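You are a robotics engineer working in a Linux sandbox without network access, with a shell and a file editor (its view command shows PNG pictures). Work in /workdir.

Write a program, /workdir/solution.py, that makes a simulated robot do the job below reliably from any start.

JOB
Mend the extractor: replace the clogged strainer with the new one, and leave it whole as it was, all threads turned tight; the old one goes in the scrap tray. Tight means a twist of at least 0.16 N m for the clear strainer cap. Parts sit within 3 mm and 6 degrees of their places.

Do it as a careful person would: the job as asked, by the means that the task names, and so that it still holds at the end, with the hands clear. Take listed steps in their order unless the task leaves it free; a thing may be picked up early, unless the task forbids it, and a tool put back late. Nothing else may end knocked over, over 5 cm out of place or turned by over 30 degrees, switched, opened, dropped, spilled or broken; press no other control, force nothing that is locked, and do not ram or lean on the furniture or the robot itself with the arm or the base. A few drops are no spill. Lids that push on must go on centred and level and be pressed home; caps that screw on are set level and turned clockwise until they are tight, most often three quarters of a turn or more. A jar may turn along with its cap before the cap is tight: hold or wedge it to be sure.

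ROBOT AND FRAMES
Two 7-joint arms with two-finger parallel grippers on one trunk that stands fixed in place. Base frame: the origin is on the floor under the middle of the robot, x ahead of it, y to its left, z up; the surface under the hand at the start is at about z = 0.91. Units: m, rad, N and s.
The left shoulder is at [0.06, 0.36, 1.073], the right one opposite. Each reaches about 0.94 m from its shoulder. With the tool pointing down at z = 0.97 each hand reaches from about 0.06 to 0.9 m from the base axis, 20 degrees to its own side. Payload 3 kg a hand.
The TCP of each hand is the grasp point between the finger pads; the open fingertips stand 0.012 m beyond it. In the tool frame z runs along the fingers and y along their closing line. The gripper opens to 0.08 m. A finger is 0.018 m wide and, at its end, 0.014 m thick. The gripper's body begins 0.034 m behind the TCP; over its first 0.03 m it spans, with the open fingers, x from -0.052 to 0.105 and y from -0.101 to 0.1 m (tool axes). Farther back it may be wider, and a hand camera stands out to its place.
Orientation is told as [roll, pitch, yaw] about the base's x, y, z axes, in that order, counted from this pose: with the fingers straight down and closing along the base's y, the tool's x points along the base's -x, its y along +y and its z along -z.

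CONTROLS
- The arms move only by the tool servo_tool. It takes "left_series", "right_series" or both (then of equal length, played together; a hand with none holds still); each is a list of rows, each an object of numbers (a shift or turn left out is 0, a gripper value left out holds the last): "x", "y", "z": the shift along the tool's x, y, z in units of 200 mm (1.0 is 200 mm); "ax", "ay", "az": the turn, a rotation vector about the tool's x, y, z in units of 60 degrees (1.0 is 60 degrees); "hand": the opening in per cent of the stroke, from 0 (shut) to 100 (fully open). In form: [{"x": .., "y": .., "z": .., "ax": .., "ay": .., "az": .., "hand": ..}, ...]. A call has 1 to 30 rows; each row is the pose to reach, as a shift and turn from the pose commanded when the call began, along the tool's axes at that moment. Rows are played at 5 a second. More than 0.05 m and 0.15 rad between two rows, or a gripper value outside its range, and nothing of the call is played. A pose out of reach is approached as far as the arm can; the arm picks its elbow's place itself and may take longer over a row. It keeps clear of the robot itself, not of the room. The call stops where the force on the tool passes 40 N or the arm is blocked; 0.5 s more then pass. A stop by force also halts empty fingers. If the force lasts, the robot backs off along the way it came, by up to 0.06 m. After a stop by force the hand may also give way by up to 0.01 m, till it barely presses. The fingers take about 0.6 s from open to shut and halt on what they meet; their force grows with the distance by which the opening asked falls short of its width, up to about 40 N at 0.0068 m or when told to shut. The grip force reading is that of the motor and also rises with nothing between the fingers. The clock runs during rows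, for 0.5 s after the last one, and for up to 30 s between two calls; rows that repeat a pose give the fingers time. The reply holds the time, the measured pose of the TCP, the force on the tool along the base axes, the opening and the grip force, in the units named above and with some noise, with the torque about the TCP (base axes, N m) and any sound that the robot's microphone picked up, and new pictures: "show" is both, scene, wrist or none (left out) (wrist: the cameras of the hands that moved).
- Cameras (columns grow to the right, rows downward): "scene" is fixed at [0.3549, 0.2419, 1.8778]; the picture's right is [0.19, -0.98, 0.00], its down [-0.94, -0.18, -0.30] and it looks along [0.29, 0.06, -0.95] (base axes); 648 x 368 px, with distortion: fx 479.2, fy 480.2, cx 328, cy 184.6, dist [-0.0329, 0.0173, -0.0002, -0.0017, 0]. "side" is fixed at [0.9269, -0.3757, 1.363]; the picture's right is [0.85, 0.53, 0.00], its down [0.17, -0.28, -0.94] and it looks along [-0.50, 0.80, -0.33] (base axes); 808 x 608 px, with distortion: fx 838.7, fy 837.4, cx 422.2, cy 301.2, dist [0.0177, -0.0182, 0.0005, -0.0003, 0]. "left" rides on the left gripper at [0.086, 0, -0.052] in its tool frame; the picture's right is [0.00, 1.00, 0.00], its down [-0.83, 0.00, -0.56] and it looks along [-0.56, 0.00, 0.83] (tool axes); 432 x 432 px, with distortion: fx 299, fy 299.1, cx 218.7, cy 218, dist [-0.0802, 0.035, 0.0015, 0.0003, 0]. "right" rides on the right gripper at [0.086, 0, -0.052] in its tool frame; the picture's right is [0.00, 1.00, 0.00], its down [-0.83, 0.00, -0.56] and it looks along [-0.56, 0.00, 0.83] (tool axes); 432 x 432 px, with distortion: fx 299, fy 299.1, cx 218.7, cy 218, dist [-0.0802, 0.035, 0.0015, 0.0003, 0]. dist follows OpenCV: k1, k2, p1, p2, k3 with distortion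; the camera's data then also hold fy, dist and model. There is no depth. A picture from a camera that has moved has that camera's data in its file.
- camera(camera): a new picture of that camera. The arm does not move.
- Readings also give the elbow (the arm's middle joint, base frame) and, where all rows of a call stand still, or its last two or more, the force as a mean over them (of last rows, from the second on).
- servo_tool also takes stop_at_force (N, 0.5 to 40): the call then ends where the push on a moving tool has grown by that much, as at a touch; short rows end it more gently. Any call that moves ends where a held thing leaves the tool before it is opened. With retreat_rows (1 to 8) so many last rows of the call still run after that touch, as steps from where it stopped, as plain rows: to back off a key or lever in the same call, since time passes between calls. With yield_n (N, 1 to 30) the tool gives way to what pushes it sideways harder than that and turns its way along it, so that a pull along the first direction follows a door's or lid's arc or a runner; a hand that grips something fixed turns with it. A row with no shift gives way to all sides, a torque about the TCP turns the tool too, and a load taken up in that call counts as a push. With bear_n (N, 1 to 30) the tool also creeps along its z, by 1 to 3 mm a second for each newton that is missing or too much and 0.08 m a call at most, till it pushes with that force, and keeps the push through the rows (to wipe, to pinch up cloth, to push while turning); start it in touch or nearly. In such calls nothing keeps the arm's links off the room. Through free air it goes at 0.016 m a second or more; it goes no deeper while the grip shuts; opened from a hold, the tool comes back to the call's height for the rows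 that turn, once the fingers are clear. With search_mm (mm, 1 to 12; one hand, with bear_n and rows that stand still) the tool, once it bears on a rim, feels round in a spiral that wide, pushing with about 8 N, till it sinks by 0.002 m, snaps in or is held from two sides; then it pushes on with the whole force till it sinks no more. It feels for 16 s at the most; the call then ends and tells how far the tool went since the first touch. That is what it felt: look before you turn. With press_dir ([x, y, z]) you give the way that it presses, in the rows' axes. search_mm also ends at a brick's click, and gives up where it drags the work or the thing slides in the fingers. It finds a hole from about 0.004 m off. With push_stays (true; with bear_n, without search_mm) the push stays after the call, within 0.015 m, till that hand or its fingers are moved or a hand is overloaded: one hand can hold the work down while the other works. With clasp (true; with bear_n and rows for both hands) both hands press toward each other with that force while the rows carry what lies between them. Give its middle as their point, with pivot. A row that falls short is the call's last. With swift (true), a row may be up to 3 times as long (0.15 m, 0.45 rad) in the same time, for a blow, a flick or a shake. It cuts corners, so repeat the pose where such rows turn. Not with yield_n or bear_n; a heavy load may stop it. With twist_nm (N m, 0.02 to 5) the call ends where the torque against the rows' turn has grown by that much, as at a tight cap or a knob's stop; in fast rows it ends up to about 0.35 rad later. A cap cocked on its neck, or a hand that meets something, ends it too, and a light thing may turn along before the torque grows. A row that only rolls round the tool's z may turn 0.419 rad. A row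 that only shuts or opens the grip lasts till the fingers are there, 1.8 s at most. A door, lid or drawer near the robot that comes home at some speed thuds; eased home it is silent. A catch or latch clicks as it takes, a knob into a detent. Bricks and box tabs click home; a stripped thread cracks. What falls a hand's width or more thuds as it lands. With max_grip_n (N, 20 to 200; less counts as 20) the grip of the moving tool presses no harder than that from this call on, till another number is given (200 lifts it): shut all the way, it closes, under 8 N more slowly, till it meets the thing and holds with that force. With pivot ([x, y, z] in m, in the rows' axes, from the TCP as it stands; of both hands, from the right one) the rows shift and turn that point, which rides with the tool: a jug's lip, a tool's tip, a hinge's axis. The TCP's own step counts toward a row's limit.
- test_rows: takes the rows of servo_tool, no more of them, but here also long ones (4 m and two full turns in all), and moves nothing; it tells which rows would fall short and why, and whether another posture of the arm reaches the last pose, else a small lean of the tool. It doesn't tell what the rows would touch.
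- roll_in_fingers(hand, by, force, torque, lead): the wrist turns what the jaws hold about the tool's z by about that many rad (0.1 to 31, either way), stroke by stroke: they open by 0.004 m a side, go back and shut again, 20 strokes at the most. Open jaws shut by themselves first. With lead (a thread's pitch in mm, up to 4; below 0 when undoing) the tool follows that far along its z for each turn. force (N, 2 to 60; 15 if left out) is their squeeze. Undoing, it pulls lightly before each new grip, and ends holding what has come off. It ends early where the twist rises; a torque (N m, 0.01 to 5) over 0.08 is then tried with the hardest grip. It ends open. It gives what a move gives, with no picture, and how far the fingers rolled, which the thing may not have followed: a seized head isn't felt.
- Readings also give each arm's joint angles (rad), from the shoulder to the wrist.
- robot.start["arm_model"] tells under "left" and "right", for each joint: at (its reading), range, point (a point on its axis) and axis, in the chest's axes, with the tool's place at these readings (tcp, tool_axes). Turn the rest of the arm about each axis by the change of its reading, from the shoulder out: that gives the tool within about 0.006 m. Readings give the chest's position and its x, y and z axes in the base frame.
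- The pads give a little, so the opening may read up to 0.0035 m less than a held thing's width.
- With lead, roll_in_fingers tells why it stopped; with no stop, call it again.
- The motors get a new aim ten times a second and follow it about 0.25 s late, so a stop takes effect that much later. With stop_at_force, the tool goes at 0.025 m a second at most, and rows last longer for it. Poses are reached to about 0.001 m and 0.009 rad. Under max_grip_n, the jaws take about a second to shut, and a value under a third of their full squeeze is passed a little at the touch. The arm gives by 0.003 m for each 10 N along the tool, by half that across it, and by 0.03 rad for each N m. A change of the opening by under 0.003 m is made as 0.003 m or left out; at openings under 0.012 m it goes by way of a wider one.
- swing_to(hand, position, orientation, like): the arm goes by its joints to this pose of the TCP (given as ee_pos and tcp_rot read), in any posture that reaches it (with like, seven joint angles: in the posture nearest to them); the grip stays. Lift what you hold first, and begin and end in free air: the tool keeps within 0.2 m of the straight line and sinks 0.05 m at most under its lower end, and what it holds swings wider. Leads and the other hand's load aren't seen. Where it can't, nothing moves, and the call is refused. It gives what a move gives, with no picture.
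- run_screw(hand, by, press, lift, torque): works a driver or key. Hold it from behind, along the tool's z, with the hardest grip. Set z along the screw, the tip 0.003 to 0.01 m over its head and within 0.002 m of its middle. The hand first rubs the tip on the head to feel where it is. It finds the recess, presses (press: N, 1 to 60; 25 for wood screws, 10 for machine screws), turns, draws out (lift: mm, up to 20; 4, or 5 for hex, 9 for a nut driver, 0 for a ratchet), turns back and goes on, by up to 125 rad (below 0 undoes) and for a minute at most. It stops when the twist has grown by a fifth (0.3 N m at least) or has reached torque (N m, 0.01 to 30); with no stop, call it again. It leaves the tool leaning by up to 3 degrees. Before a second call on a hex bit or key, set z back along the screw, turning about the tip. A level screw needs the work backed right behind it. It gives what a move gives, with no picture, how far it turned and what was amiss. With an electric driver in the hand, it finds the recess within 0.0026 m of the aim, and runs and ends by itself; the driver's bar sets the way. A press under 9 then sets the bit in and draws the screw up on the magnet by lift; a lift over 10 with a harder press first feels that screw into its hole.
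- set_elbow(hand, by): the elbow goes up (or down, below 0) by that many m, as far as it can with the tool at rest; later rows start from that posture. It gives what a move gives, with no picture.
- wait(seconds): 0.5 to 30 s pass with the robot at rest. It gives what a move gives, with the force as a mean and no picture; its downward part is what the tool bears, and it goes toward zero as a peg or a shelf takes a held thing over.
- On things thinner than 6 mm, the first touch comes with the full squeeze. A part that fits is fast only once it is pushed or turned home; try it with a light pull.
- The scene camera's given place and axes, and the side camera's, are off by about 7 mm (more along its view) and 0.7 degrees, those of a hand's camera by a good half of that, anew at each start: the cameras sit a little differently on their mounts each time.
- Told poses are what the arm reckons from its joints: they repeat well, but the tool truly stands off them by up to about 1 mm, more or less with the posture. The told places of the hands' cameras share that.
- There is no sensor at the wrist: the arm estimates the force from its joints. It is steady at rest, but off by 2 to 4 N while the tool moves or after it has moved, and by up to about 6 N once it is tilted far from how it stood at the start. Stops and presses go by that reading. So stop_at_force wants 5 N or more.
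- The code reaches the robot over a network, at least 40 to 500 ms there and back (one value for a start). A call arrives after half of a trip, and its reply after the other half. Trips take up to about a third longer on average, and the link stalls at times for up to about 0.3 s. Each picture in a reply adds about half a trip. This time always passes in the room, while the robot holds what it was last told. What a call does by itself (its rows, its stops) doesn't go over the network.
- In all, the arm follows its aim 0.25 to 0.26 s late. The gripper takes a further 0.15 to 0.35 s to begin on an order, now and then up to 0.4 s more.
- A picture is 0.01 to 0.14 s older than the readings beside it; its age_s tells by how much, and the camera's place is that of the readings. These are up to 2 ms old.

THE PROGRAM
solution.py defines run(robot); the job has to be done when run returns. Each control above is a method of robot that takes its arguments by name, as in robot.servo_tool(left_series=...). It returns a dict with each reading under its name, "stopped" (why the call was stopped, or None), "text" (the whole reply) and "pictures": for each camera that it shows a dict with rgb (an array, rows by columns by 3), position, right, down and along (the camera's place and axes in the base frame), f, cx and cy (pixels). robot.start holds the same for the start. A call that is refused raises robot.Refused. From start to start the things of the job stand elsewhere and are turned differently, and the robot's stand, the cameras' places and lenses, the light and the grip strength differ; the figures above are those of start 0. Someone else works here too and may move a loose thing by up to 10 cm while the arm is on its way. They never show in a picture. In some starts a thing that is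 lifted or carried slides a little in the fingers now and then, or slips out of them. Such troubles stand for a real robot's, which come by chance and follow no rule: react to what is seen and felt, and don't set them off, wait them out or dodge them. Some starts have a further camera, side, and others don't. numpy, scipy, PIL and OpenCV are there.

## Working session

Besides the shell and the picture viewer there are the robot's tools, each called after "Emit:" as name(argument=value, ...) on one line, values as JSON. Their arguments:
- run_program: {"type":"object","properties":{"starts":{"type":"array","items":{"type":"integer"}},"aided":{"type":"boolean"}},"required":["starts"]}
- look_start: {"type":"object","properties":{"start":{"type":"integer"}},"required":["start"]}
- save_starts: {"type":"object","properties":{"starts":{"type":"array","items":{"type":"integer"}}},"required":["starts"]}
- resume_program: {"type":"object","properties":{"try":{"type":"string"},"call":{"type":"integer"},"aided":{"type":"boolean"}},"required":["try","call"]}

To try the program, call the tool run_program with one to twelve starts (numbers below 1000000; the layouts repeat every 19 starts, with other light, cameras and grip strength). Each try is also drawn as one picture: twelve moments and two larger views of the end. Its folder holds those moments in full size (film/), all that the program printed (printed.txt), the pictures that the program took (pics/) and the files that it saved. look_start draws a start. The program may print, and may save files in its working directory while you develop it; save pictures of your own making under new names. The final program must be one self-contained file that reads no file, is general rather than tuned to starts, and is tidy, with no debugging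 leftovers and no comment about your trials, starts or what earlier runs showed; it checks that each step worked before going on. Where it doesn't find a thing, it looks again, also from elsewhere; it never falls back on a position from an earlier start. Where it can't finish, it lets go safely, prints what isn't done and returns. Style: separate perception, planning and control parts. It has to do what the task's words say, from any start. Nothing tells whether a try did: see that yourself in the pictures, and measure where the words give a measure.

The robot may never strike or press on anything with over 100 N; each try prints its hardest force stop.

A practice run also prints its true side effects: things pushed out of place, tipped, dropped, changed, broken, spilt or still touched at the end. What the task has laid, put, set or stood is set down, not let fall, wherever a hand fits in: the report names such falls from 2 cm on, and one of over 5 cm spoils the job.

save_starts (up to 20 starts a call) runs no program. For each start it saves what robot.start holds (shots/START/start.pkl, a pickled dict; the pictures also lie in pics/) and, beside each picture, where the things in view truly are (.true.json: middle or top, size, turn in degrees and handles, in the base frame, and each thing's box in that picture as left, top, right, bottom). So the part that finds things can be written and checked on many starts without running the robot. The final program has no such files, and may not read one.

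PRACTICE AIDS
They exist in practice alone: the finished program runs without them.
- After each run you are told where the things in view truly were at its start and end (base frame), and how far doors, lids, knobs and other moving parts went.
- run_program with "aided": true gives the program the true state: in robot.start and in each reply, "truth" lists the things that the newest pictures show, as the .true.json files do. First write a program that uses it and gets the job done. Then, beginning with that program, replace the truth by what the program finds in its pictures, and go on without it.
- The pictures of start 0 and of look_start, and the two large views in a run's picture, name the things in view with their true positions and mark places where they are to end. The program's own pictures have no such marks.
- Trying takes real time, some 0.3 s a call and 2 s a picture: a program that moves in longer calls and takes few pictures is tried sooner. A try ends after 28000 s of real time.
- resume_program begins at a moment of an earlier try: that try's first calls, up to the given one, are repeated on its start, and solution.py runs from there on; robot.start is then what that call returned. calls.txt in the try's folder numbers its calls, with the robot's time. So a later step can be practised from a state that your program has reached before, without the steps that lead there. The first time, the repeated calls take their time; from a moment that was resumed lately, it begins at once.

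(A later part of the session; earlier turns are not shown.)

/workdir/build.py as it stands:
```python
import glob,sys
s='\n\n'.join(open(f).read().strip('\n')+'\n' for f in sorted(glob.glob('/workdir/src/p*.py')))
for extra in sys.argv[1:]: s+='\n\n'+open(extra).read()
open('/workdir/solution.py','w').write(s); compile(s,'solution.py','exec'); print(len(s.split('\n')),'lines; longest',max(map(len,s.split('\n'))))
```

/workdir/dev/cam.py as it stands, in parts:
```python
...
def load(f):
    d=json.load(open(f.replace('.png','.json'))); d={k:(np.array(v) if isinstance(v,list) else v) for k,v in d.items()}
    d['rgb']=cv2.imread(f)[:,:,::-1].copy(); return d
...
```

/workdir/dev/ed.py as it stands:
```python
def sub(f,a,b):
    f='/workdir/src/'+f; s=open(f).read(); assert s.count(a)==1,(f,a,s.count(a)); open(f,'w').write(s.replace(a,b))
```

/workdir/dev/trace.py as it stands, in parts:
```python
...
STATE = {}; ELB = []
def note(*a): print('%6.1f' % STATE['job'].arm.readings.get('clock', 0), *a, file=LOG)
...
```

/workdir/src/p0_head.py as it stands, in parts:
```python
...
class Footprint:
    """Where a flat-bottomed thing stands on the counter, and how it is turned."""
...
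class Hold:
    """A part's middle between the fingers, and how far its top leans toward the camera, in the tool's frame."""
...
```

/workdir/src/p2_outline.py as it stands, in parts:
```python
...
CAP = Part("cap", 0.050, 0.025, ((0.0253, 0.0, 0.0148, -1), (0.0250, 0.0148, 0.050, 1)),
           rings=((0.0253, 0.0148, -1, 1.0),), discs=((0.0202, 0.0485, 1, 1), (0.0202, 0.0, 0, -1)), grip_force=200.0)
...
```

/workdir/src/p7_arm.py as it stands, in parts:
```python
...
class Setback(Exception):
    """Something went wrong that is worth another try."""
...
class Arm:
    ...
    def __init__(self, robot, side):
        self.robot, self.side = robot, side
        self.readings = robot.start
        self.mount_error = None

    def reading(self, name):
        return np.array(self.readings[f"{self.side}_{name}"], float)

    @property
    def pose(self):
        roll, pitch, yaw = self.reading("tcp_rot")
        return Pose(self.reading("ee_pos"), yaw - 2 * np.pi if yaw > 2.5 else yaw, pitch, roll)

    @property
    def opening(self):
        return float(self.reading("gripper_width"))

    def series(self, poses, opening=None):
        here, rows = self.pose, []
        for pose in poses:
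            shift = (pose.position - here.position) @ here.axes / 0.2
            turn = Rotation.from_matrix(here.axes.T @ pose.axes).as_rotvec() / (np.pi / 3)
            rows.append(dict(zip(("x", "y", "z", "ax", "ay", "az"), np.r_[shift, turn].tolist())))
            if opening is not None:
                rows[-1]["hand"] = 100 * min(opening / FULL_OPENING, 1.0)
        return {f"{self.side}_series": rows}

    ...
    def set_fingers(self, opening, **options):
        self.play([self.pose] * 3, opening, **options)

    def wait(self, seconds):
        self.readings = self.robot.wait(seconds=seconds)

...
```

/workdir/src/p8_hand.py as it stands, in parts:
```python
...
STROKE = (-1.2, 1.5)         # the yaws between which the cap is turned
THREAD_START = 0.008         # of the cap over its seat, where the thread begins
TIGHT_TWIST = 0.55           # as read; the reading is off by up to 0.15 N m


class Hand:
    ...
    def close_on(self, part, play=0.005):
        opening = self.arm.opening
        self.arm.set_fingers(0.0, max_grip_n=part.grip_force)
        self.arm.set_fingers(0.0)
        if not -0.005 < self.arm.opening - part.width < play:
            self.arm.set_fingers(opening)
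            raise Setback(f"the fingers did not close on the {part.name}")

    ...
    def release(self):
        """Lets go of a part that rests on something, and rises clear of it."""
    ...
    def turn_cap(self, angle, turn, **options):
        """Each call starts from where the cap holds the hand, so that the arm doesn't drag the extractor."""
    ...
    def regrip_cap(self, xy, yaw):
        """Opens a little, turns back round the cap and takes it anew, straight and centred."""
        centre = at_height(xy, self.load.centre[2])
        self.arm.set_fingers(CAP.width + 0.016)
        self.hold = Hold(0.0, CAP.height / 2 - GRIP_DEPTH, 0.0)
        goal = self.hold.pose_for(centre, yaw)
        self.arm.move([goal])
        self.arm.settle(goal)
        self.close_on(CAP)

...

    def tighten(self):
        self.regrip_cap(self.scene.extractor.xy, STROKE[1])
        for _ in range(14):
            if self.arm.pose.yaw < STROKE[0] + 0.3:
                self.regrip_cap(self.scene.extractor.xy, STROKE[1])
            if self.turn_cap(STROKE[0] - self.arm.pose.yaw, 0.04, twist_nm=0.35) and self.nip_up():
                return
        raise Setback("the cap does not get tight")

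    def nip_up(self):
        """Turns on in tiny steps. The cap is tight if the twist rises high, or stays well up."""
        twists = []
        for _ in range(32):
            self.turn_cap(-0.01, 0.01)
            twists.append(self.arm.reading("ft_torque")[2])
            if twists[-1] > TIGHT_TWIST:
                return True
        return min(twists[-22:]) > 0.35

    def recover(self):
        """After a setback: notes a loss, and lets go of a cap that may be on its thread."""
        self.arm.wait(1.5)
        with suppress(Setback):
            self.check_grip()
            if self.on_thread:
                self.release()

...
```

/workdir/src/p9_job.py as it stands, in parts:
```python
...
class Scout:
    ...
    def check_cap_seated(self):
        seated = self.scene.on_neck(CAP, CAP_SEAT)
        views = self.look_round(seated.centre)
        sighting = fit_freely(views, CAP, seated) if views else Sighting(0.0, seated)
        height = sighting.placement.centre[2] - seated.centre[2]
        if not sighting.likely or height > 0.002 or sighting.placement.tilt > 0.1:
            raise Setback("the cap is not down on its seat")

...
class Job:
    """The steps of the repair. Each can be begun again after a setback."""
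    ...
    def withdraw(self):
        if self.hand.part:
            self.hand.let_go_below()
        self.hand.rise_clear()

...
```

```bash
cd /workdir; for f in runs/0[12]*/log.txt; do echo -n "$(dirname $f | cut -c6-) "; grep -h "nip_up" $f | sed 's/ *[0-9.]* nip_up  -> / /; s/|.*y\(-\?[0-9.]*\) p.*foot/ y \1 foot/' | cut -c1-220 | tr '\n' '|'; echo; done | tail -62
```

```text
011_start9 
012_start0 0.34 0.34 0.37 0.32 0.40 0.41 0.41 0.39 0.36 0.39 0.41 0.37 0.47 0.49 0.45 0.86 True  y -0.25 foot 0.0860 (33s)|
013_start201 0.22 0.27 0.28 0.24 0.24 0.20 0.26 0.28 0.69 True  y -0.25 foot 0.0867 (16s)|
013_start202 0.16 0.25 0.32 0.27 0.29 0.68 True  y -0.24 foot 0.0871 (12s)|
013_start203 0.17 0.13 0.13 0.09 0.07 0.14 0.05 0.08 -0.01 0.11 0.02 0.03 0.02 0.07 0.12 0.12 0.26 0.27 0.31 0.30 0.32 0.31   y 0.10 foot 0.0853 (31s)|0.42 0.75 True  y -0.22 foot 0.0851 (3s)|
013_start204 0.17 0.29 0.53 1.07 True  y -0.24 foot 0.0850 (9s)|
013_start205 0.19 0.52 0.89 True  y -0.24 foot 0.0849 (5s)|
013_start206    y 0.06 foot 0.0912 (35s)|0.17 0.08 0.02 0.00 0.03 -0.01 0.09 0.13 -0.03 0.02 0.01 0.02 0.02 0.07 0.09 0.07 -0.02 -0.01 -0.02 -0.01 0.04 0.07   y 0.68 foot 0.0865 (40s)|0.39 0.37 0.41 0.37 0.45 0.40 0.37 0.58 True  y -0.29 foot 0.0860 (13s)|
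013_start207 0.05 0.26 0.27 0.26 0.26 0.31 0.29 0.28 0.35 0.31 0.35 0.37 0.37 0.36 0.35 0.37 0.40 0.79 True  y -0.39 foot 0.0864 (31s)|
013_start208 -0.01 0.27 0.22 0.26 0.27 0.31 0.25 0.62 True  y -0.25 foot 0.0869 (10s)|
014_start205 
015_start209 0.30 0.33 0.31 0.31 0.29 0.27 0.26 0.27 0.27 0.37 0.29 0.51 0.80 True  y -0.31 foot 0.0865 (22s)|
015_start210 0.34 0.60 True  y -0.23 foot 0.0847 (3s)|
015_start211 0.15 0.59 True  y -0.27 foot 0.0855 (3s)|
015_start212 
015_start213 
015_start214 
016_start215 0.12 0.41 0.47 0.74 True  y -0.25 foot 0.0860 (6s)|
016_start216 0.05 0.28 0.59 True  y -0.35 foot 0.0851 (4s)|
016_start217 0.32 0.35 0.19 0.24 0.37 0.34 0.34 0.30 0.30 0.39 0.44 0.39 0.39 0.31 0.38 0.47 0.37 0.33 0.30 0.39 0.51 0.52 0.47 0.48 0.40 0.80 True  y -0.32 foot 0.0859 (40s)|
016_start218 0.08 0.30 0.37 0.43 0.40 0.44 0.51 0.36 0.39 0.47 0.60 True  y -0.25 foot 0.0851 (15s)|
016_start219    y 0.18 foot 0.0912 (47s)|0.18 0.43 0.43 0.41 0.40 0.40 0.36 0.44 0.51 0.51 0.45 0.48 0.48 0.47 0.46 0.49 0.48 0.55 0.57 True  y -0.22 foot 0.0868 (26s)|
016_start224 0.14 0.19 0.15 0.18 0.25 0.26 0.27 0.23 0.28 0.33 0.36 0.34 0.34 0.28 0.32 0.33 0.36 0.35 0.40 0.34 0.27 0.29 0.31 0.26 0.29 0.25 0.47 0.75 True  y -0.31 foot 0.0830 (39s)|
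016_start227 0.26 0.47 0.80 True  y -0.23 foot 0.0857 (4s)|
016_start229 0.13 0.38 0.38 0.45 0.41 0.49 0.45 0.42 0.43 0.45 0.46 0.46 0.57 True  y -0.15 foot 0.0865 (19s)|
016_start230 
016_start231 -0.04 0.23 0.27 0.34 0.35 0.30 0.32 0.28 0.29 0.30 0.34 0.37 0.28 0.62 True  y -0.27 foot 0.0870 (21s)|
016_start232 0.32 0.40 0.41 0.41 0.42 0.38 0.35 0.51 0.88 True  y -0.35 foot 0.0870 (13s)|
016_start233    y -0.85 foot 0.0898 (52s)|0.15 0.48 0.69 True  y -0.27 foot 0.0872 (5s)|
019_start301 0.12 0.32 0.72 True  y -0.26 foot 0.0862 (3s)|
019_start302 0.17 0.54 0.74 True  y -0.28 foot 0.0867 (5s)|
019_start303 -0.02 0.27 0.30 0.19 0.54 0.85 True  y -0.24 foot 0.0849 (7s)|
019_start304 -0.01 -0.01 0.06 0.08 -0.02 0.00 -0.02 -0.12 -0.23 -0.14 -0.10 -0.07 -0.17 -0.23 -0.17 -0.19 -0.10 -0.07 -0.18 -0.08 -0.15 -0.14 -0.09 -0.13 -0.12 -0.04 -0.04 -0.04 -0.11 -0.06 -0.08 -0.14   y 1.09 foot 0.0869 (34s)|0.16 0.21 0.36 0.26 0.22 0.29 0.21 0.20 0.12 0.11 0.06 0.17 0.35 0.52 0.95 True  y -0.26 foot 0.0863 (16s)|
019_start305 0.01 0.30 0.30 0.44 0.40 0.34 0.38 0.42 0.61 True  y -0.28 foot 0.0878 (19s)|
019_start306 -0.13 0.14 0.17 0.17 0.18 0.52 0.86 True  y -0.33 foot 0.0853 (9s)|
019_start307 0.02 0.17 0.46 0.71 True  y -0.23 foot 0.0852 (7s)|
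019_start308 -0.05 0.20 0.22 0.21 0.28 0.27 0.35 0.38 0.22 0.18 0.29 0.51 0.67 True  y -0.31 foot 0.0872 (25s)|
019_start309    y 0.13 foot 0.0906 (35s)|0.09 0.37 0.38 0.42 0.76 True  y -0.37 foot 0.0849 (6s)|
019_start310 0.13 0.42 0.82 True  y -0.28 foot 0.0861 (8s)|
020_start311 -0.03 0.23 0.24 0.45 0.78 True  y -0.32 foot 0.0865 (6s)|
020_start312 0.14 0.50 0.79 True  y -0.26 foot 0.0853 (3s)|
020_start313 
020_start314 0.18 0.43 0.41 0.43 0.41 0.44 0.42 0.36 0.40 0.38 0.39 0.39 0.40 0.37 0.35 0.38 0.35 0.32 0.36 0.36 0.39 0.37 0.40 0.58 True  y -0.29 foot 0.0857 (24s)|
020_start315 -0.06 0.19 0.24 0.20 0.21 0.20 0.14 0.08 0.17 0.26 0.14 0.26 0.26 0.43 0.48 0.49 0.46 0.49 0.52 0.55 0.35 0.47 0.41 0.43 0.38 0.37 0.53 0.78 True  y -0.43 foot 0.0842 (34s)|
020_start316 0.03 0.26 0.38 0.38 0.62 True  y -0.27 foot 0.0856 (7s)|
020_start317 0.12 0.42 0.46 1.07 True  y -0.22 foot 0.0851 (5s)|
020_start318 
023_start313 
024_start313 
025_start313 
026_start313 
027_start318 0.14 0.46 0.63 True  y -0.28 foot 0.0855 (4s)|
028_start401 0.33 0.71 True  y -0.27 foot 0.0871 (5s)|
028_start402 0.38 0.37 0.33 0.31 0.26 0.32 0.37 0.39 0.32 0.37 0.32 0.31 0.31 0.29 0.27 0.25 0.22 0.21 0.15 0.15 0.17 0.13 0.14 0.12 0.09 0.04 0.13 0.17 0.10 0.07 0.09 0.04   y 0.63 foot 0.0876 (53s)|0.21 0.42 0.30 0.35 0.36 0.35 0.31 0.35 0.36 0.40 0.44 0.47 0.44 0.48 0.46 0.52 0.51 0.46 0.42 0.44 0.44 0.44 0.50 0.53 0.49 0.52 0.49 0.46 0.44 0.44 0.44 0.39   y -0.31 foot 0.0871 (51s)|
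028_start403    y 0.68 foot 0.0906 (50s)|0.34 0.35 0.34 0.34 0.31 0.29 0.32 0.31 0.33 0.37 0.36 0.36 0.39 0.37 0.40 0.39 0.40 0.37 0.43 0.46 0.43 0.42 0.43 0.40 0.39 0.39 0.35 0.34 0.32 0.25 0.25 0.23   y -1.19 foot 0.0881 (62s)|0.12 0.31 0.72 True  y -0.26 foot 0.0871 (5s)|
028_start404    y 0.07 foot 0.0914 (67s)|0.28 0.31 0.23 0.24 0.21 0.15 0.18 0.14 0.20 0.10 0.18 0.20 0.21 0.16 0.28 0.30 0.34 0.36 0.32 0.27 0.22 0.16 0.14 0.10 0.10 0.20 0.73 True  y -0.31 foot 0.0863 (49s)|
028_start405 -0.15 0.14 0.12 0.07 0.05 0.10 0.18 0.19 0.56 True  y -0.29 foot 0.0878 (18s)|
028_start406 0.18 0.57 True  y -0.23 foot 0.0845 (4s)|
028_start407 0.29 0.37 0.39 0.34 0.33 0.33 0.31 0.34 0.35 0.33 0.32 0.32 0.36 0.33 0.36 0.38 0.52 0.97 True  y -0.29 foot 0.0861 (32s)|
028_start408 -0.14 0.11 0.16 0.21 0.15 0.13 0.08 0.09 0.11 0.15 0.15 0.26 0.62 True  y -0.22 foot 0.0863 (18s)|
028_start409 0.23 0.56 True  y -0.22 foot 0.0846 (4s)|
028_start410 0.17 0.22 0.27 0.50 0.70 True  y -0.25 foot 0.0854 (8s)|
```

```bash
cd /workdir; awk '$2>688 && $2<699' runs/028_start402/calls.txt | tr '\n' ';'; echo; grep -h calibrate runs/028_start402/log.txt | cut -c1-200; for s in 401 402 403 404 405 406 407 408 409 410; do echo -n "$s "; sed -n '/start_thread/,$p' runs/028_start$s/log.txt | grep "start_thread\|regrip" | sed 's/.*P(\[[^ ]* *[^ ]* *\([^ ]*\) *\].*/\1/' | tr '\n' ' '; grep -h "calibrate" runs/028_start$s/log.txt | sed 's/.*S(\(.*\)tilt.*/\1/' | tr '\n' ' '; grep -h fit_freely runs/028_start$s/log.txt | sed 's/.*S(\(.*\)tilt.*/\1/'; done
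cat > dev/x_tight.py <<'E'
def run(robot):
    job = STATE['job'] = Job(robot); h = job.hand; a = job.arm
    job.scene.counter = .91; job.scene.wall = 1
    h.part, h.hold = CAP, Hold(0., .014, 0.)
    for i in range(150):
        h.turn_cap(-0.01, 0.01)
        t = a.reading('ft_torque')
        note('yaw %.3f' % a.pose.yaw, a.pose.position, a.reading('contact_force'), t, a.reading('joint angles'))
        if t[2] > .8: break
    h.arm.set_fingers(.07); note('open', a.pose.yaw, a.reading('ft_torque'))
    for i in range(30):
        h.turn_cap(-0.01, 0.01); note('free yaw %.3f' % a.pose.yaw, a.reading('ft_torque'))
E
python3 build.py dev/trace.py dev/x_tight.py
```

```text
296 688.3 s servo_tool;297 689.5 s servo_tool;298 690.7 s servo_tool;299 691.9 s servo_tool;300 693.0 s servo_tool;301 695.0 s servo_tool;302 695.4 s camera;303 697.4 s servo_tool;304 698.0 s test_rows;
  40.8 calibrate_mount  -> [2: [-0.0025  0.0013  0.0032 -0.015   0.0093  0.001 ] S(0.88 [0.7809 0.3923 1.0159] tilt 0 az 0)]  (6s)
401 1.0405 1.0417 1.0396 1.0388 1.037 0.88 [0.6292 0.3919 1.0145]  0.68 [0.6288 0.3916 1.0197] 
402 1.0408 1.0423 1.0419 1.0395 1.0379 0.88 [0.7809 0.3923 1.0159]  0.69 [0.7811 0.3921 1.0209] 
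403 1.0418 1.0415 1.0403 1.0392 1.0376 0.85 [0.7301 0.3933 1.0155]  0.66 [0.7291 0.3929 1.0204] 
404 1.0406 1.0408 1.0384 1.037 1.0359 0.84 [0.7297 0.3917 1.0144]  0.64 [0.7298 0.3911 1.0197] 
405 1.0416 1.0423 1.0408 1.0397 1.0379 0.87 [0.6808 0.442  1.015 ]  0.67 [0.6811 0.4419 1.02  ] 
406 1.0423 1.0418 1.0392 1.0377 1.0357 0.87 [0.6305 0.3914 1.016 ]  0.68 [0.6305 0.391  1.0211] 
407 1.0426 1.0408 1.0387 1.0372 1.0352 0.87 [0.7294 0.3921 1.014 ]  0.69 [0.7286 0.3919 1.0194] 
408 1.0414 1.0416 1.0409 1.0382 1.0373 0.86 [0.6802 0.4411 1.0155]  0.67 [0.68   0.4408 1.0202] 
409 1.0412 1.0406 1.0399 1.0377 1.0351 0.85 [0.6303 0.443  1.0153]  0.66 [0.6299 0.443  1.0204] 
410 1.0407 1.0398 1.0377 1.0359 1.0352 0.88 [0.7292 0.3914 1.0146]  0.70 [0.7284 0.3908 1.0197] 
1817 lines; longest 235
```

Emit:
resume_program(try="028_start402", call=300)

```text
start 402: the program ran to its end; ended at 747 s after 45 calls; force stops 0; side effects: none; picture: runs/029_start402/film.png
truly, at the start (base frame, m): strainer middle [0.701, 0.129, 0.938], turned -168.0 degrees; clear strainer cap middle [0.78, 0.392, 1.02], turned -90.0 degrees; clogged strainer middle [0.78, 0.392, 1.013], turned -90.0 degrees; scrap top [0.772, 0.262, 0.914], turned 141.0 degrees
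truly, at the end (base frame, m): strainer middle [0.78, 0.392, 1.013], turned -169.0 degrees; clear strainer cap middle [0.78, 0.392, 1.02], turned 1.0 degrees; clogged strainer middle [0.772, 0.258, 0.942], turned -85.0 degrees; scrap top [0.772, 0.262, 0.914], turned 141.0 degrees; extractor middle [0.78, 0.435, 0.964], turned -90.0 degrees; scrap tray middle [0.772, 0.262, 0.922], turned 141.0 degrees; kitchen scale tare button middle [1.064, 0.365, 0.929], slid to -0.0 (shut 0.0, open 0.002); top wide drawer middle [0.822, 0.225, 0.752], slid to 0.0 (shut 0.0, open 0.42); medium measuring cylinder middle [1.1, 0.18, 1.01], turned -90.0 degrees; kitchen scale middle [1.15, 0.42, 0.919], turned -90.0 degrees
truly, parts that move: kitchen scale tare button slides from 0 (shut) to 2 (open) mm: -0 at the start, -0 to -0 on the way, -0 at the end; top wide drawer slides from 0 (shut) to 420 (open) mm: 0 at the start, 0 to 0 on the way, 0 at the end; middle wide drawer slides from 0 (shut) to 420 (open) mm: 0 at the start, 0 to 0 on the way, 0 at the end
```

```bash
cd /workdir; cut -c1-190 runs/029_start402/log.txt | head -48
```

```text
0.39  694.2 yaw -0.319 [0.7806 0.3915 1.0367] [ 1.8  1.4 -0.1] [-0.16  0.41  0.39] [-0.087  0.585  0.059  1.319 -0.037  1.236 -0.344]
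0.36  695.3 yaw -0.327 [0.7806 0.3915 1.0367] [ 2.   1.1 -0.2] [-0.15  0.36  0.36] [-0.087  0.585  0.061  1.319 -0.038  1.236 -0.351]
0.56  696.5 yaw -0.328 [0.7806 0.3915 1.0367] [ 2.   1.2 -0.2] [-0.15  0.36  0.56] [-0.087  0.585  0.061  1.321 -0.038  1.236 -0.353]
0.79  697.7 yaw -0.339 [0.7804 0.3916 1.0367] [ 1.8  1.3 -0.2] [-0.2   0.43  0.79] [-0.089  0.585  0.063  1.321 -0.038  1.236 -0.361]
0.72  698.9 yaw -0.352 [0.7803 0.3916 1.0367] [ 1.7  1.1 -0.6] [-0.18  0.42  0.72] [-0.093  0.583  0.066  1.321 -0.038  1.236 -0.377]
0.52  700.0 yaw -0.363 [0.7802 0.3916 1.0367] [ 1.6  1.  -0.9] [-0.24  0.3   0.52] [-0.093  0.583  0.068  1.321 -0.038  1.236 -0.387]
0.67  701.1 yaw -0.374 [0.7804 0.3916 1.0367] [ 2.9  0.3 -0.8] [-0.15  0.3   0.67] [-0.094  0.585  0.07   1.321 -0.04   1.236 -0.396]
0.64  702.3 yaw -0.386 [0.7804 0.3916 1.0368] [ 2.2  0.4 -0.6] [-0.13  0.3   0.64] [-0.096  0.585  0.072  1.321 -0.04   1.236 -0.408]
0.63  703.5 yaw -0.396 [0.7806 0.3915 1.0368] [ 3.6  0.4 -0.4] [-0.15  0.28  0.63] [-0.096  0.585  0.073  1.319 -0.042  1.237 -0.419]
0.67  704.6 yaw -0.398 [0.7806 0.3915 1.0368] [ 2.3  0.3 -0.3] [-0.16  0.27  0.67] [-0.096  0.585  0.073  1.319 -0.042  1.237 -0.421]
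0.47  705.8 yaw -0.410 [0.7804 0.3916 1.0368] [ 0.7  0.6 -0.7] [-0.17  0.26  0.47] [-0.098  0.585  0.075  1.319 -0.044  1.237 -0.431]
0.44  707.0 yaw -0.426 [0.7804 0.3916 1.0368] [ 1.7  0.3 -0.9] [-0.05  0.29  0.44] [-0.099  0.585  0.077  1.321 -0.045  1.236 -0.447]
0.70  708.1 yaw -0.429 [0.7804 0.3916 1.0368] [ 2.3  0.  -0.9] [-0.05  0.29  0.7 ] [-0.099  0.585  0.077  1.321 -0.045  1.236 -0.45 ]
0.82  709.2 yaw -0.431 [0.7804 0.3916 1.0368] [ 2.2 -0.1 -1. ] [-0.06  0.29  0.82] [-0.101  0.585  0.079  1.321 -0.045  1.236 -0.452]
 711.2 open -0.457 [-0.14  0.31 -0.01]
0.01  712.6 free yaw -0.466 [-0.15  0.28  0.01]
0.02  713.9 free yaw -0.475 [-0.18  0.37  0.02]
-0.06  715.0 free yaw -0.491 [-0.27  0.34 -0.06]
-0.03  716.2 free yaw -0.499 [-0.24  0.36 -0.03]
-0.02  717.4 free yaw -0.508 [-0.25  0.34 -0.02]
-0.04  718.5 free yaw -0.517 [-0.21  0.35 -0.04]
-0.03  719.7 free yaw -0.525 [-0.27  0.35 -0.03]
0.03  720.9 free yaw -0.534 [-0.27  0.38  0.03]
0.01  722.1 free yaw -0.550 [-0.22  0.37  0.01]
-0.01  723.3 free yaw -0.558 [-0.23  0.32 -0.01]
-0.04  724.5 free yaw -0.566 [-0.17  0.31 -0.04]
-0.01  725.6 free yaw -0.574 [-0.16  0.3  -0.01]
-0.02  726.8 free yaw -0.585 [-0.17  0.3  -0.02]
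0.01  728.0 free yaw -0.599 [-0.07  0.3   0.01]
0.09  729.1 free yaw -0.607 [-0.07  0.31  0.09]
0.06  730.3 free yaw -0.616 [-0.14  0.34  0.06]
0.03  731.4 free yaw -0.625 [-0.11  0.37  0.03]
0.03  732.6 free yaw -0.633 [-0.15  0.36  0.03]
0.10  733.7 free yaw -0.649 [-0.16  0.45  0.1 ]
0.19  734.9 free yaw -0.658 [-0.16  0.31  0.19]
0.15  736.1 free yaw -0.665 [-0.18  0.32  0.15]
0.08  737.2 free yaw -0.675 [-0.17  0.42  0.08]
0.07  738.4 free yaw -0.684 [-0.17  0.37  0.07]
0.09  739.5 free yaw -0.698 [-0.22  0.41  0.09]
0.07  740.8 free yaw -0.707 [-0.21  0.43  0.07]
0.09  741.9 free yaw -0.716 [-0.18  0.42  0.09]
0.16  743.0 free yaw -0.725 [-0.23  0.38  0.16]
0.22  744.2 free yaw -0.733 [-0.25  0.3   0.22]
0.21  745.4 free yaw -0.749 [-0.29  0.29  0.21]
0.21  746.5 free yaw -0.758 [-0.23  0.22  0.21]
```

```bash
cd /workdir; awk '($2>606 && $2<618)||($2>649 && $2<659)' runs/028_start402/calls.txt | tr '\n' ';'; grep "release\|grip cap" runs/028_start402/log.txt | grep -v regrip | cut -c1-150
cat > dev/x_tight.py <<'E'
def run(robot):
    job = STATE['job'] = Job(robot); h = job.hand; a = job.arm
    job.scene.counter = .91; job.scene.wall = 1
    say = lambda tag: print(tag, 'yaw %.3f w %.4f' % (a.pose.yaw, a.opening), a.reading('ft_torque'))
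    say('start'); a.wait(1.0); say('wait')
    a.set_fingers(.07); say('open'); a.wait(1.0); say('wait')
E
python3 build.py dev/trace.py dev/x_tight.py
```

```text
234 607.0 s servo_tool;235 612.8 s servo_tool;236 613.9 s servo_tool;237 615.0 s servo_tool;238 616.2 s servo_tool;239 617.4 s servo_tool;266 649.2 s servo_tool;267 650.3 s servo_tool;268 655.6 s servo_tool;269 656.7 s servo_tool;270 657.9 s servo_tool;  84.5 grip cap -> None | P([0.7804 0.3924 1.0353] y1.50 p0.00) w 0.0493 F [ 0.3  1.1 -0.5] Tz 0.18 hold 0.0004 0.0139 0.000 foot 0.0856 (8s)
 238.6 release  -> None | P([0.6667 0.3184 1.0093] y0.60 p0.00) w 0.0734 F [1.4 0.2 1. ] Tz -0.03  (11s)
 295.6 release  -> None | P([0.7714 0.2566 1.0151] y1.00 p-0.01) w 0.0508 F [ 0.5  1.1 -0.8] Tz -0.04  (5s)
 357.6 release  -> None | P([0.7815 0.3928 1.0852] y0.20 p0.02) w 0.0510 F [ 1.8 -0.2 -0.3] Tz 0.19  (5s)
 453.0 grip cap -> None | P([0.6325 0.3807 0.9491] y0.20 p0.01) w 0.0496 F [0.6 1.3 0.2] Tz 0.27 hold 0.0000 0.0132 0.006 foot 0.0000 (5s)
 697.4 release  -> None | P([0.7806 0.3916 1.0918] y-0.32 p-0.00) w 0.0737 F [ 1.4 -0.8  1.2] Tz 0.15  (4s)
1811 lines; longest 235
```

Emit:
resume_program(try="028_start402", call=300)

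```text
start 402: the program ran to its end; ended at 699 s after 3 calls; force stops 0; side effects: none; picture: runs/030_start402/film.png
truly, at the start (base frame, m): strainer middle [0.701, 0.129, 0.938], turned -168.0 degrees; clear strainer cap middle [0.78, 0.392, 1.02], turned -90.0 degrees; clogged strainer middle [0.78, 0.392, 1.013], turned -90.0 degrees; scrap top [0.772, 0.262, 0.914], turned 141.0 degrees
truly, at the end (base frame, m): strainer middle [0.78, 0.392, 1.013], turned -169.0 degrees; clear strainer cap middle [0.78, 0.392, 1.021], turned 2.0 degrees; clogged strainer middle [0.772, 0.258, 0.942], turned -85.0 degrees; scrap top [0.772, 0.262, 0.914], turned 141.0 degrees; extractor middle [0.78, 0.435, 0.964], turned -90.0 degrees; scrap tray middle [0.772, 0.262, 0.922], turned 141.0 degrees; kitchen scale tare button middle [1.064, 0.365, 0.929], slid to -0.0 (shut 0.0, open 0.002); top wide drawer middle [0.822, 0.225, 0.752], slid to 0.0 (shut 0.0, open 0.42); medium measuring cylinder middle [1.1, 0.18, 1.01], turned -90.0 degrees; kitchen scale middle [1.15, 0.42, 0.919], turned -90.0 degrees
truly, parts that move: kitchen scale tare button slides from 0 (shut) to 2 (open) mm: -0 at the start, -0 to -0 on the way, -0 at the end; top wide drawer slides from 0 (shut) to 420 (open) mm: 0 at the start, 0 to 0 on the way, 0 at the end
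start yaw -0.309 w 0.0496 [-0.14  0.42  0.39]
wait yaw -0.311 w 0.0496 [-0.15  0.42  0.32]
open yaw -0.320 w 0.0696 [-0.11  0.41  0.07]
wait yaw -0.320 w 0.0696 [-0.13  0.41  0.07]
```

Emit:
resume_program(try="028_start402", call=284)

```text
start 402: the program ran to its end; ended at 680 s after 3 calls; force stops 0; side effects: none; picture: runs/031_start402/film.png
truly, at the start (base frame, m): strainer middle [0.701, 0.129, 0.938], turned -168.0 degrees; clear strainer cap middle [0.78, 0.392, 1.02], turned -90.0 degrees; clogged strainer middle [0.78, 0.392, 1.013], turned -90.0 degrees; scrap top [0.772, 0.262, 0.914], turned 141.0 degrees
truly, at the end (base frame, m): strainer middle [0.78, 0.392, 1.013], turned -169.0 degrees; clear strainer cap middle [0.78, 0.392, 1.021], turned 10.0 degrees; clogged strainer middle [0.772, 0.258, 0.942], turned -85.0 degrees; scrap top [0.772, 0.262, 0.914], turned 141.0 degrees; extractor middle [0.78, 0.435, 0.964], turned -90.0 degrees; scrap tray middle [0.772, 0.262, 0.922], turned 141.0 degrees; kitchen scale tare button middle [1.064, 0.365, 0.929], slid to -0.0 (shut 0.0, open 0.002); top wide drawer middle [0.822, 0.225, 0.752], slid to 0.0 (shut 0.0, open 0.42); medium measuring cylinder middle [1.1, 0.18, 1.01], turned -90.0 degrees; kitchen scale middle [1.15, 0.42, 0.919], turned -90.0 degrees
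truly, parts that move: kitchen scale tare button slides from 0 (shut) to 2 (open) mm: -0 at the start, -0 to -0 on the way, -0 at the end; top wide drawer slides from 0 (shut) to 420 (open) mm: 0 at the start, 0 to 0 on the way, 0 at the end; middle wide drawer slides from 0 (shut) to 420 (open) mm: 0 at the start, 0 to 0 on the way, 0 at the end
start yaw -0.156 w 0.0496 [-0.26  0.28  0.52]
wait yaw -0.157 w 0.0496 [-0.26  0.29  0.47]
open yaw -0.157 w 0.0696 [-0.27  0.29  0.25]
wait yaw -0.157 w 0.0696 [-0.26  0.29  0.26]
```

```bash
cd /workdir; python3 - <<'E'
import json,glob
f=sorted(glob.glob('shots/3/pics/*.true.json'))[0]; d=json.load(open(f))
print([t for t in d['things'] if 'cap' in t['name']])
E
cat > dev/x_tight.py <<'E'
def run(robot):
    job = STATE['job'] = Job(robot); h = job.hand; a = job.arm
    job.scene.counter = .91; job.scene.wall = 1
    h.part, h.hold = CAP, Hold(0., .014, 0.)
    def say(tag):
        r = robot.camera(camera='left'); t = [x for x in r['truth'] if 'cap' in x['name']]
        note(tag, 'yaw %.3f w %.4f' % (a.pose.yaw, a.opening), a.pose.position, a.reading('ft_torque'), a.reading('contact_force'), t and (t[0]['centre'], t[0]['yaw']))
    say('start')
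    for i in range(32):
        h.turn_cap(-0.01, 0.01); say(i)
        if a.reading('ft_torque')[2] > 1.0: break
    a.set_fingers(.066); say('open')
    h.regrip_cap(np.array([.7806, .3918]), 0.5); say('regrip')
    for i in range(12):
        h.turn_cap(-0.01, 0.01); say(i)
        if a.reading('ft_torque')[2] > 1.0: break
    a.set_fingers(.066); say('open')
E
python3 build.py dev/trace.py dev/x_tight.py
```

```text
[{'name': 'clear strainer cap', 'centre': [0.78, 0.392, 1.02], 'size': [0.05, 0.05, 0.05], 'yaw': -90.0, 'tilt': 0, 'foot_top_z': [0.995, 1.045], 'box': [179, 315, 209, 356]}]
1822 lines; longest 235
```

Emit:
resume_program(try="028_start402", call=284, aided=true)

```text
start 402: the program ran to its end; ended at 767 s after 92 calls; force stops 0; side effects: none; picture: runs/032_start402/film.png
truly, at the start (base frame, m): strainer middle [0.701, 0.129, 0.938], turned -168.0 degrees; clear strainer cap middle [0.78, 0.392, 1.02], turned -90.0 degrees; clogged strainer middle [0.78, 0.392, 1.013], turned -90.0 degrees; scrap top [0.772, 0.262, 0.914], turned 141.0 degrees
truly, at the end (base frame, m): strainer middle [0.78, 0.392, 1.013], turned -169.0 degrees; clear strainer cap middle [0.78, 0.392, 1.02], turned 1.0 degrees; clogged strainer middle [0.772, 0.258, 0.942], turned -85.0 degrees; scrap top [0.772, 0.262, 0.914], turned 141.0 degrees; extractor middle [0.78, 0.435, 0.964], turned -90.0 degrees; scrap tray middle [0.772, 0.262, 0.922], turned 141.0 degrees; kitchen scale tare button middle [1.064, 0.365, 0.929], slid to -0.0 (shut 0.0, open 0.002); top wide drawer middle [0.822, 0.225, 0.752], slid to 0.0 (shut 0.0, open 0.42); medium measuring cylinder middle [1.1, 0.18, 1.01], turned -90.0 degrees; kitchen scale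 middle [1.15, 0.42, 0.919], turned -90.0 degrees
truly, parts that move: kitchen scale tare button slides from 0 (shut) to 2 (open) mm: -0 at the start, -0 to -0 on the way, -0 at the end; top wide drawer slides from 0 (shut) to 420 (open) mm: 0 at the start, 0 to 0 on the way, 0 at the end
```

```bash
cd /workdir; grep -v regrip_cap runs/032_start402/log.txt | sed 's/^[-0-9.]* *//' | cut -c1-170
```

```text
674.2 start yaw -0.156 w 0.0496 [0.7807 0.3915 1.0368] [-0.26  0.28  0.52] [1.7 1.7 0.2] ([0.78, 0.392, 1.021], 10.0)
676.1 0 yaw -0.159 w 0.0496 [0.7807 0.3915 1.0368] [-0.25  0.29  0.51] [1.8 1.6 0.3] ([0.78, 0.392, 1.021], 10.0)
677.9 1 yaw -0.170 w 0.0496 [0.7807 0.3915 1.0368] [-0.26  0.33  0.48] [1.8 1.7 0. ] ([0.78, 0.392, 1.021], 10.0)
679.7 2 yaw -0.180 w 0.0496 [0.7807 0.3915 1.0368] [-0.23  0.31  0.49] [1.8 1.6 0.3] ([0.78, 0.392, 1.021], 9.0)
681.5 3 yaw -0.190 w 0.0496 [0.7806 0.3915 1.0368] [-0.28  0.32  0.51] [1.8 1.7 0.5] ([0.78, 0.392, 1.021], 9.0)
683.4 4 yaw -0.201 w 0.0496 [0.7806 0.3915 1.0368] [-0.29  0.3   0.49] [1.6 1.5 0.6] ([0.78, 0.392, 1.021], 8.0)
685.2 5 yaw -0.210 w 0.0496 [0.7806 0.3915 1.0367] [-0.27  0.22  0.46] [1.3 1.3 0.6] ([0.78, 0.392, 1.021], 8.0)
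687.2 6 yaw -0.220 w 0.0496 [0.7806 0.3915 1.0367] [-0.25  0.21  0.44] [1.3 1.5 0.5] ([0.78, 0.392, 1.021], 7.0)
689.0 7 yaw -0.231 w 0.0496 [0.7806 0.3915 1.0367] [-0.27  0.23  0.38] [1.1 1.5 0.6] ([0.78, 0.392, 1.021], 6.0)
690.9 8 yaw -0.241 w 0.0496 [0.7806 0.3915 1.0367] [-0.24  0.2   0.41] [1.  1.4 0.8] ([0.78, 0.392, 1.021], 6.0)
692.7 9 yaw -0.250 w 0.0496 [0.7806 0.3915 1.0367] [-0.21  0.18  0.38] [1.  1.9 0.9] ([0.78, 0.392, 1.021], 5.0)
694.5 10 yaw -0.260 w 0.0496 [0.7806 0.3915 1.0367] [-0.2   0.16  0.35] [0.9 1.8 0.9] ([0.78, 0.392, 1.021], 5.0)
696.4 11 yaw -0.271 w 0.0496 [0.7806 0.3915 1.0367] [-0.22  0.16  0.42] [0.7 1.5 0.9] ([0.78, 0.392, 1.021], 4.0)
698.3 12 yaw -0.279 w 0.0496 [0.7806 0.3915 1.0367] [-0.21  0.13  0.5 ] [0.5 1.5 0.9] ([0.78, 0.392, 1.021], 4.0)
700.2 13 yaw -0.290 w 0.0496 [0.7805 0.3915 1.0367] [-0.16  0.12  0.48] [0.7 1.2 0.5] ([0.78, 0.392, 1.021], 3.0)
702.0 14 yaw -0.300 w 0.0496 [0.7805 0.3915 1.0367] [-0.16  0.11  0.36] [0.7 1.  0.6] ([0.78, 0.392, 1.021], 3.0)
703.9 15 yaw -0.309 w 0.0496 [0.7805 0.3915 1.0367] [-0.14  0.14  0.4 ] [0.7 1.3 0.7] ([0.78, 0.392, 1.021], 2.0)
705.8 16 yaw -0.319 w 0.0496 [0.7805 0.3915 1.0367] [-0.13  0.15  0.45] [0.7 1.3 0.4] ([0.78, 0.392, 1.021], 2.0)
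707.7 17 yaw -0.330 w 0.0496 [0.7805 0.3915 1.0367] [-0.13  0.13  0.42] [0.6 1.3 0.5] ([0.78, 0.392, 1.021], 1.0)
709.5 18 yaw -0.335 w 0.0496 [0.7805 0.3915 1.0367] [-0.12  0.15  0.5 ] [0.8 1.4 0.5] ([0.78, 0.392, 1.02], 1.0)
711.4 19 yaw -0.345 w 0.0496 [0.7803 0.3916 1.0367] [-0.15  0.15  0.69] [-0.3  1.3  0.5] ([0.78, 0.392, 1.02], 1.0)
713.2 20 yaw -0.359 w 0.0493 [0.7803 0.3916 1.0365] [-0.25  0.3   0.67] [0.3 1.3 0.2] ([0.78, 0.392, 1.02], 1.0)
715.1 21 yaw -0.359 w 0.0493 [0.7803 0.3916 1.0365] [-0.2   0.29  0.77] [0.9 1.1 0.2] ([0.78, 0.392, 1.02], 1.0)
716.9 22 yaw -0.370 w 0.0493 [0.7805 0.3915 1.0365] [-0.22  0.37  0.7 ] [1.9 0.6 0.1] ([0.78, 0.392, 1.02], 1.0)
718.8 23 yaw -0.382 w 0.0493 [0.7806 0.3915 1.0366] [-0.25  0.32  0.62] [ 1.4  0.5 -0.2] ([0.78, 0.392, 1.02], 1.0)
720.5 24 yaw -0.395 w 0.0490 [0.7803 0.3916 1.0366] [-0.17  0.35  0.6 ] [ 0.2  0.6 -0.4] ([0.78, 0.392, 1.02], 1.0)
722.3 25 yaw -0.405 w 0.0490 [0.7806 0.3915 1.0366] [-0.19  0.3   0.6 ] [ 1.8  0.4 -0.6] ([0.78, 0.392, 1.02], 1.0)
724.1 26 yaw -0.407 w 0.0490 [0.7806 0.3915 1.0366] [-0.19  0.31  0.63] [ 1.3  0.4 -0.6] ([0.78, 0.392, 1.02], 1.0)
726.0 27 yaw -0.424 w 0.0487 [0.7806 0.3915 1.0366] [-0.36  0.34  0.53] [ 1.4  0.6 -0.7] ([0.78, 0.392, 1.02], 1.0)
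727.9 28 yaw -0.430 w 0.0487 [0.7805 0.3915 1.0366] [-0.33  0.36  0.6 ] [ 1.5  0.4 -0.6] ([0.78, 0.392, 1.02], 1.0)
729.7 29 yaw -0.431 w 0.0487 [0.7805 0.3915 1.0366] [-0.33  0.36  0.82] [ 1.3  0.3 -0.7] ([0.78, 0.392, 1.02], 1.0)
731.6 30 yaw -0.443 w 0.0487 [0.7807 0.3914 1.0366] [-0.35  0.39  0.79] [ 1.6  0.7 -0.3] ([0.78, 0.392, 1.02], 1.0)
733.4 31 yaw -0.456 w 0.0490 [0.7807 0.3913 1.0367] [-0.33  0.31  0.78] [ 2.1  0.4 -0.4] ([0.78, 0.392, 1.02], 1.0)
736.1 open yaw -0.482 w 0.0658 [0.7807 0.3913 1.0367] [-0.34  0.38  0.05] [1.5 1.4 0.1] ([0.78, 0.392, 1.02], 1.0)
748.1 regrip yaw 0.496 w 0.0490 [0.7803 0.3913 1.0367] [-0.3   0.34 -0.09] [0.7 1.5 0.5] ([0.78, 0.392, 1.021], 1.0)
750.0 0 yaw 0.494 w 0.0490 [0.7803 0.3913 1.0368] [-0.32  0.35  0.17] [0.8 1.2 0.5] ([0.78, 0.392, 1.021], 1.0)
751.9 1 yaw 0.487 w 0.0490 [0.7803 0.3913 1.0367] [-0.29  0.34  0.29] [0.8 1.2 0.4] ([0.78, 0.392, 1.02], 1.0)
753.8 2 yaw 0.485 w 0.0490 [0.7803 0.3913 1.0367] [-0.28  0.34  0.52] [0.7 1.  0.4] ([0.78, 0.392, 1.02], 1.0)
755.6 3 yaw 0.475 w 0.0487 [0.7805 0.3914 1.0368] [-0.42  0.25  0.48] [1.5 1.5 0.3] ([0.78, 0.392, 1.02], 1.0)
757.4 4 yaw 0.466 w 0.0487 [0.7804 0.3914 1.0368] [-0.4   0.25  0.48] [0.2 1.3 0.3] ([0.78, 0.392, 1.02], 1.0)
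759.3 5 yaw 0.466 w 0.0487 [0.7804 0.3914 1.0368] [-0.39  0.23  0.7 ] [0.2 1.2 0.3] ([0.78, 0.392, 1.02], 1.0)
761.3 6 yaw 0.457 w 0.0487 [0.7805 0.3914 1.0368] [-0.4   0.28  0.87] [1.2 1.3 0.3] ([0.78, 0.392, 1.02], 1.0)
763.1 7 yaw 0.451 w 0.0490 [0.7805 0.3914 1.0368] [-0.4   0.3   1.01] [0.4 1.  0.1] ([0.78, 0.392, 1.02], 1.0)
765.8 open yaw 0.416 w 0.0658 [0.7805 0.3914 1.0368] [-0.3   0.29 -0.07] [0.7 1.3 0.2] ([0.78, 0.392, 1.02], 1.0)
```

```bash
cd /workdir; cat > dev/x_tight.py <<'E'
def run(robot):
    job = STATE['job'] = Job(robot); h = job.hand; a = job.arm
    job.scene.counter = .91; job.scene.wall = 1
    h.part, h.hold = CAP, Hold(0., .014, 0.)
    T = lambda: float(a.reading('ft_torque')[2])
    for k in range(16):
        a.set_fingers(.058); base = T(); h.close_on(CAP); y0 = a.pose.yaw; r = [T() - base]
        for i in range(8):
            h.turn_cap(-0.01, 0.01); r.append(T() - base)
            if r[-1] > .7: break
        last, y1, w = T(), a.pose.yaw, a.opening; a.set_fingers(.058)
        t = [x for x in robot.camera(camera='left')['truth'] if 'cap' in x['name']]
        print('yaw %.3f -> %.3f -> %.3f w %.4f base %.2f' % (y0, y1, a.pose.yaw, w, base), np.round(r, 2), 'drop %.2f' % (last - T()), t and t[0]['yaw'])
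        h.close_on(CAP)
        if a.pose.yaw > .1: h.turn_cap(-.12, .04)
        if a.pose.yaw < -.45: break
E
python3 build.py dev/trace.py dev/x_tight.py
```

```text
1821 lines; longest 235
```

Emit:
resume_program(try="028_start402", call=235, aided=true)

```text
start 402: the program ran to its end; ended at 888 s after 189 calls; force stops 0; side effects: ex cap is still touched; picture: runs/033_start402/film.png
truly, at the start (base frame, m): strainer middle [0.701, 0.129, 0.938], turned -168.0 degrees; clear strainer cap middle [0.78, 0.392, 1.02], turned -90.0 degrees; clogged strainer middle [0.78, 0.392, 1.013], turned -90.0 degrees; scrap top [0.772, 0.262, 0.914], turned 141.0 degrees
truly, at the end (base frame, m): strainer middle [0.78, 0.392, 1.013], turned -169.0 degrees; clear strainer cap middle [0.781, 0.391, 1.02], turned 1.0 degrees; clogged strainer middle [0.772, 0.258, 0.942], turned -85.0 degrees; scrap top [0.772, 0.262, 0.914], turned 141.0 degrees; extractor middle [0.781, 0.434, 0.964], turned -90.0 degrees; scrap tray middle [0.772, 0.262, 0.922], turned 141.0 degrees; kitchen scale tare button middle [1.064, 0.365, 0.929], slid to -0.0 (shut 0.0, open 0.002); top wide drawer middle [0.822, 0.225, 0.752], slid to 0.0 (shut 0.0, open 0.42); medium measuring cylinder middle [1.1, 0.18, 1.01], turned -90.0 degrees; kitchen scale middle [1.15, 0.42, 0.919], turned -90.0 degrees
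truly, parts that move: kitchen scale tare button slides from 0 (shut) to 2 (open) mm: -0 at the start, -0 to -0 on the way, -0 at the end; top wide drawer slides from 0 (shut) to 420 (open) mm: 0 at the start, 0 to 0 on the way, 0 at the end; middle wide drawer slides from 0 (shut) to 420 (open) mm: 0 at the start, 0 to 0 on the way, 0 at the end
yaw 0.953 -> 0.875 -> 0.875 w 0.0499 base 0.36 [-0.02  0.04  0.06  0.04  0.05  0.02 -0.06 -0.05 -0.08] drop 0.03 68.0
yaw 0.751 -> 0.673 -> 0.673 w 0.0499 base 0.27 [-0.03 -0.04 -0.11 -0.13 -0.12 -0.17 -0.19 -0.19 -0.19] drop 0.02 57.0
yaw 0.554 -> 0.475 -> 0.475 w 0.0496 base 0.02 [-0.04  0.05  0.03  0.05 -0.04 -0.03  0.    0.03  0.  ] drop 0.03 46.0
yaw 0.349 -> 0.276 -> 0.276 w 0.0496 base 0.25 [-0.02  0.05  0.05  0.03  0.1   0.16  0.1   0.07  0.01] drop 0.00 35.0
yaw 0.153 -> 0.077 -> 0.077 w 0.0496 base 0.13 [-0.04  0.02  0.01 -0.01 -0.06 -0.01 -0.07  0.02  0.01] drop 0.08 25.0
yaw 0.073 -> -0.003 -> -0.005 w 0.0496 base 0.06 [-0.03  0.03  0.07  0.04  0.06  0.08  0.11  0.1   0.07] drop 0.11 20.0
yaw -0.007 -> -0.077 -> -0.087 w 0.0496 base 0.02 [-0.03  0.19  0.21  0.16  0.16  0.2   0.25  0.18  0.19] drop 0.18 17.0
yaw -0.089 -> -0.154 -> -0.164 w 0.0493 base 0.10 [-0.02  0.15  0.19  0.16  0.11  0.13  0.1   0.12  0.16] drop 0.24 13.0
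yaw -0.168 -> -0.241 -> -0.246 w 0.0493 base 0.02 [-0.03  0.22  0.25  0.22  0.2   0.26  0.28  0.23  0.28] drop 0.17 9.0
yaw -0.250 -> -0.314 -> -0.322 w 0.0490 base 0.09 [-0.04  0.2   0.24  0.24  0.18  0.26  0.21  0.23  0.26] drop 0.28 6.0
yaw -0.326 -> -0.393 -> -0.403 w 0.0487 base 0.11 [-0.03  0.23  0.26  0.25  0.2   0.19  0.14  0.1   0.09] drop 0.26 3.0
yaw -0.402 -> -0.433 -> -0.431 w 0.0487 base 0.03 [0.   0.2  0.26 0.22 0.32 0.88] drop 0.87 1.0
yaw -0.428 -> -0.438 -> -0.466 w 0.0487 base 0.01 [0.04 0.84] drop 0.84 1.0
```

```bash
cd /workdir; cat > /tmp/e.py <<'E'
import sys; sys.path.insert(0,'dev')
from ed import sub
s=open('src/p8_hand.py').read()
a=s.index('    def tighten(self):'); b=s.index('    def recover(self):')
s=s[:a]+'''    def tighten(self):
        for _ in range(14):
            self.regrip_cap(self.scene.extractor.xy, STROKE[1])
            if self.turn_cap(STROKE[0] - STROKE[1], 0.04, twist_nm=STOP_TWIST) and self.nip_up() > TIGHT_TWIST:
                return
        raise Setback("the cap does not get tight")

    def nip_up(self):
        """Turns on in tiny steps and lets go. Gives the twist that the cap held: the reading drifts while the arm
        moves, so only its drop at letting go counts."""
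        for _ in range(32):
            self.turn_cap(-0.01, 0.01)
            if self.arm.twist > NIP_TWIST:
                break
        loaded = self.arm.twist
        self.arm.set_fingers(REGRIP_OPENING)
        return loaded - self.arm.twist

'''+s[b:]
open('src/p8_hand.py','w').write(s)
sub('p8_hand.py','TIGHT_TWIST = 0.55           # as read; the reading is off by up to 0.15 N m\n','''REGRIP_OPENING = CAP.width + 0.016
STOP_TWIST = 0.35            # N m, the rise that ends a stroke
NIP_TWIST = 0.6              # the reading up to which the cap is then turned on
TIGHT_TWIST = 0.35           # what it has to hold, a good deal more than the 0.16 asked for
''')
sub('p8_hand.py','self.arm.set_fingers(CAP.width + 0.016)','self.arm.set_fingers(REGRIP_OPENING)')
sub('p7_arm.py','''    def series(self, poses''','''    @property
    def twist(self):
        """The torque against a clockwise turn about the vertical."""
        return float(self.reading("ft_torque")[2])

    def series(self, poses''')
E
python3 /tmp/e.py; awk 'length>120{print FILENAME": "FNR}' src/*.py
cat > dev/x_tight.py <<'E'
def run(robot):
    job = STATE['job'] = Job(robot); h = job.hand; a = job.arm; sc = job.scene
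    sc.counter = .9109; sc.wall = .56; sc.extractor = Footprint(np.array([.7807, .3921]), 1.57); sc.tray = Footprint(np.array([.772, .262]), 2.46)
    a.mount_error = np.array([-0.0025, 0.0013, 0.0032, -0.015, 0.0093, 0.001])
    h.part, h.hold = CAP, Hold(0., .014, 0.)
    h.tighten(); h.release(); job.scout.check_cap_seated(); job.withdraw()
E
python3 build.py dev/trace.py dev/x_tight.py; for s in 401 402 403 404 405 406 407 408 409 410; do echo -n "$s "; grep -B1 " release " runs/028_start$s/log.txt | grep fit_near | sed 's/.*S(\([0-9.]*\).*/\1/' | tr '\n' ' '; grep -c "fit_near" runs/028_start$s/log.txt; done
```

```text
1818 lines; longest 235
401 0.82 0.69 0.50 0.55 22
402 0.67 0.66 0.54 0.62 24
403 0.82 0.66 0.53 0.50 22
404 0.81 0.69 0.51 0.50 22
405 0.80 0.69 0.50 0.39 22
406 0.74 0.48 0.47 0.49 22
407 0.82 0.65 0.44 0.47 22
408 0.83 0.65 0.64 0.58 22
409 0.80 0.65 0.48 0.50 22
410 0.84 0.65 0.50 0.51 22
```

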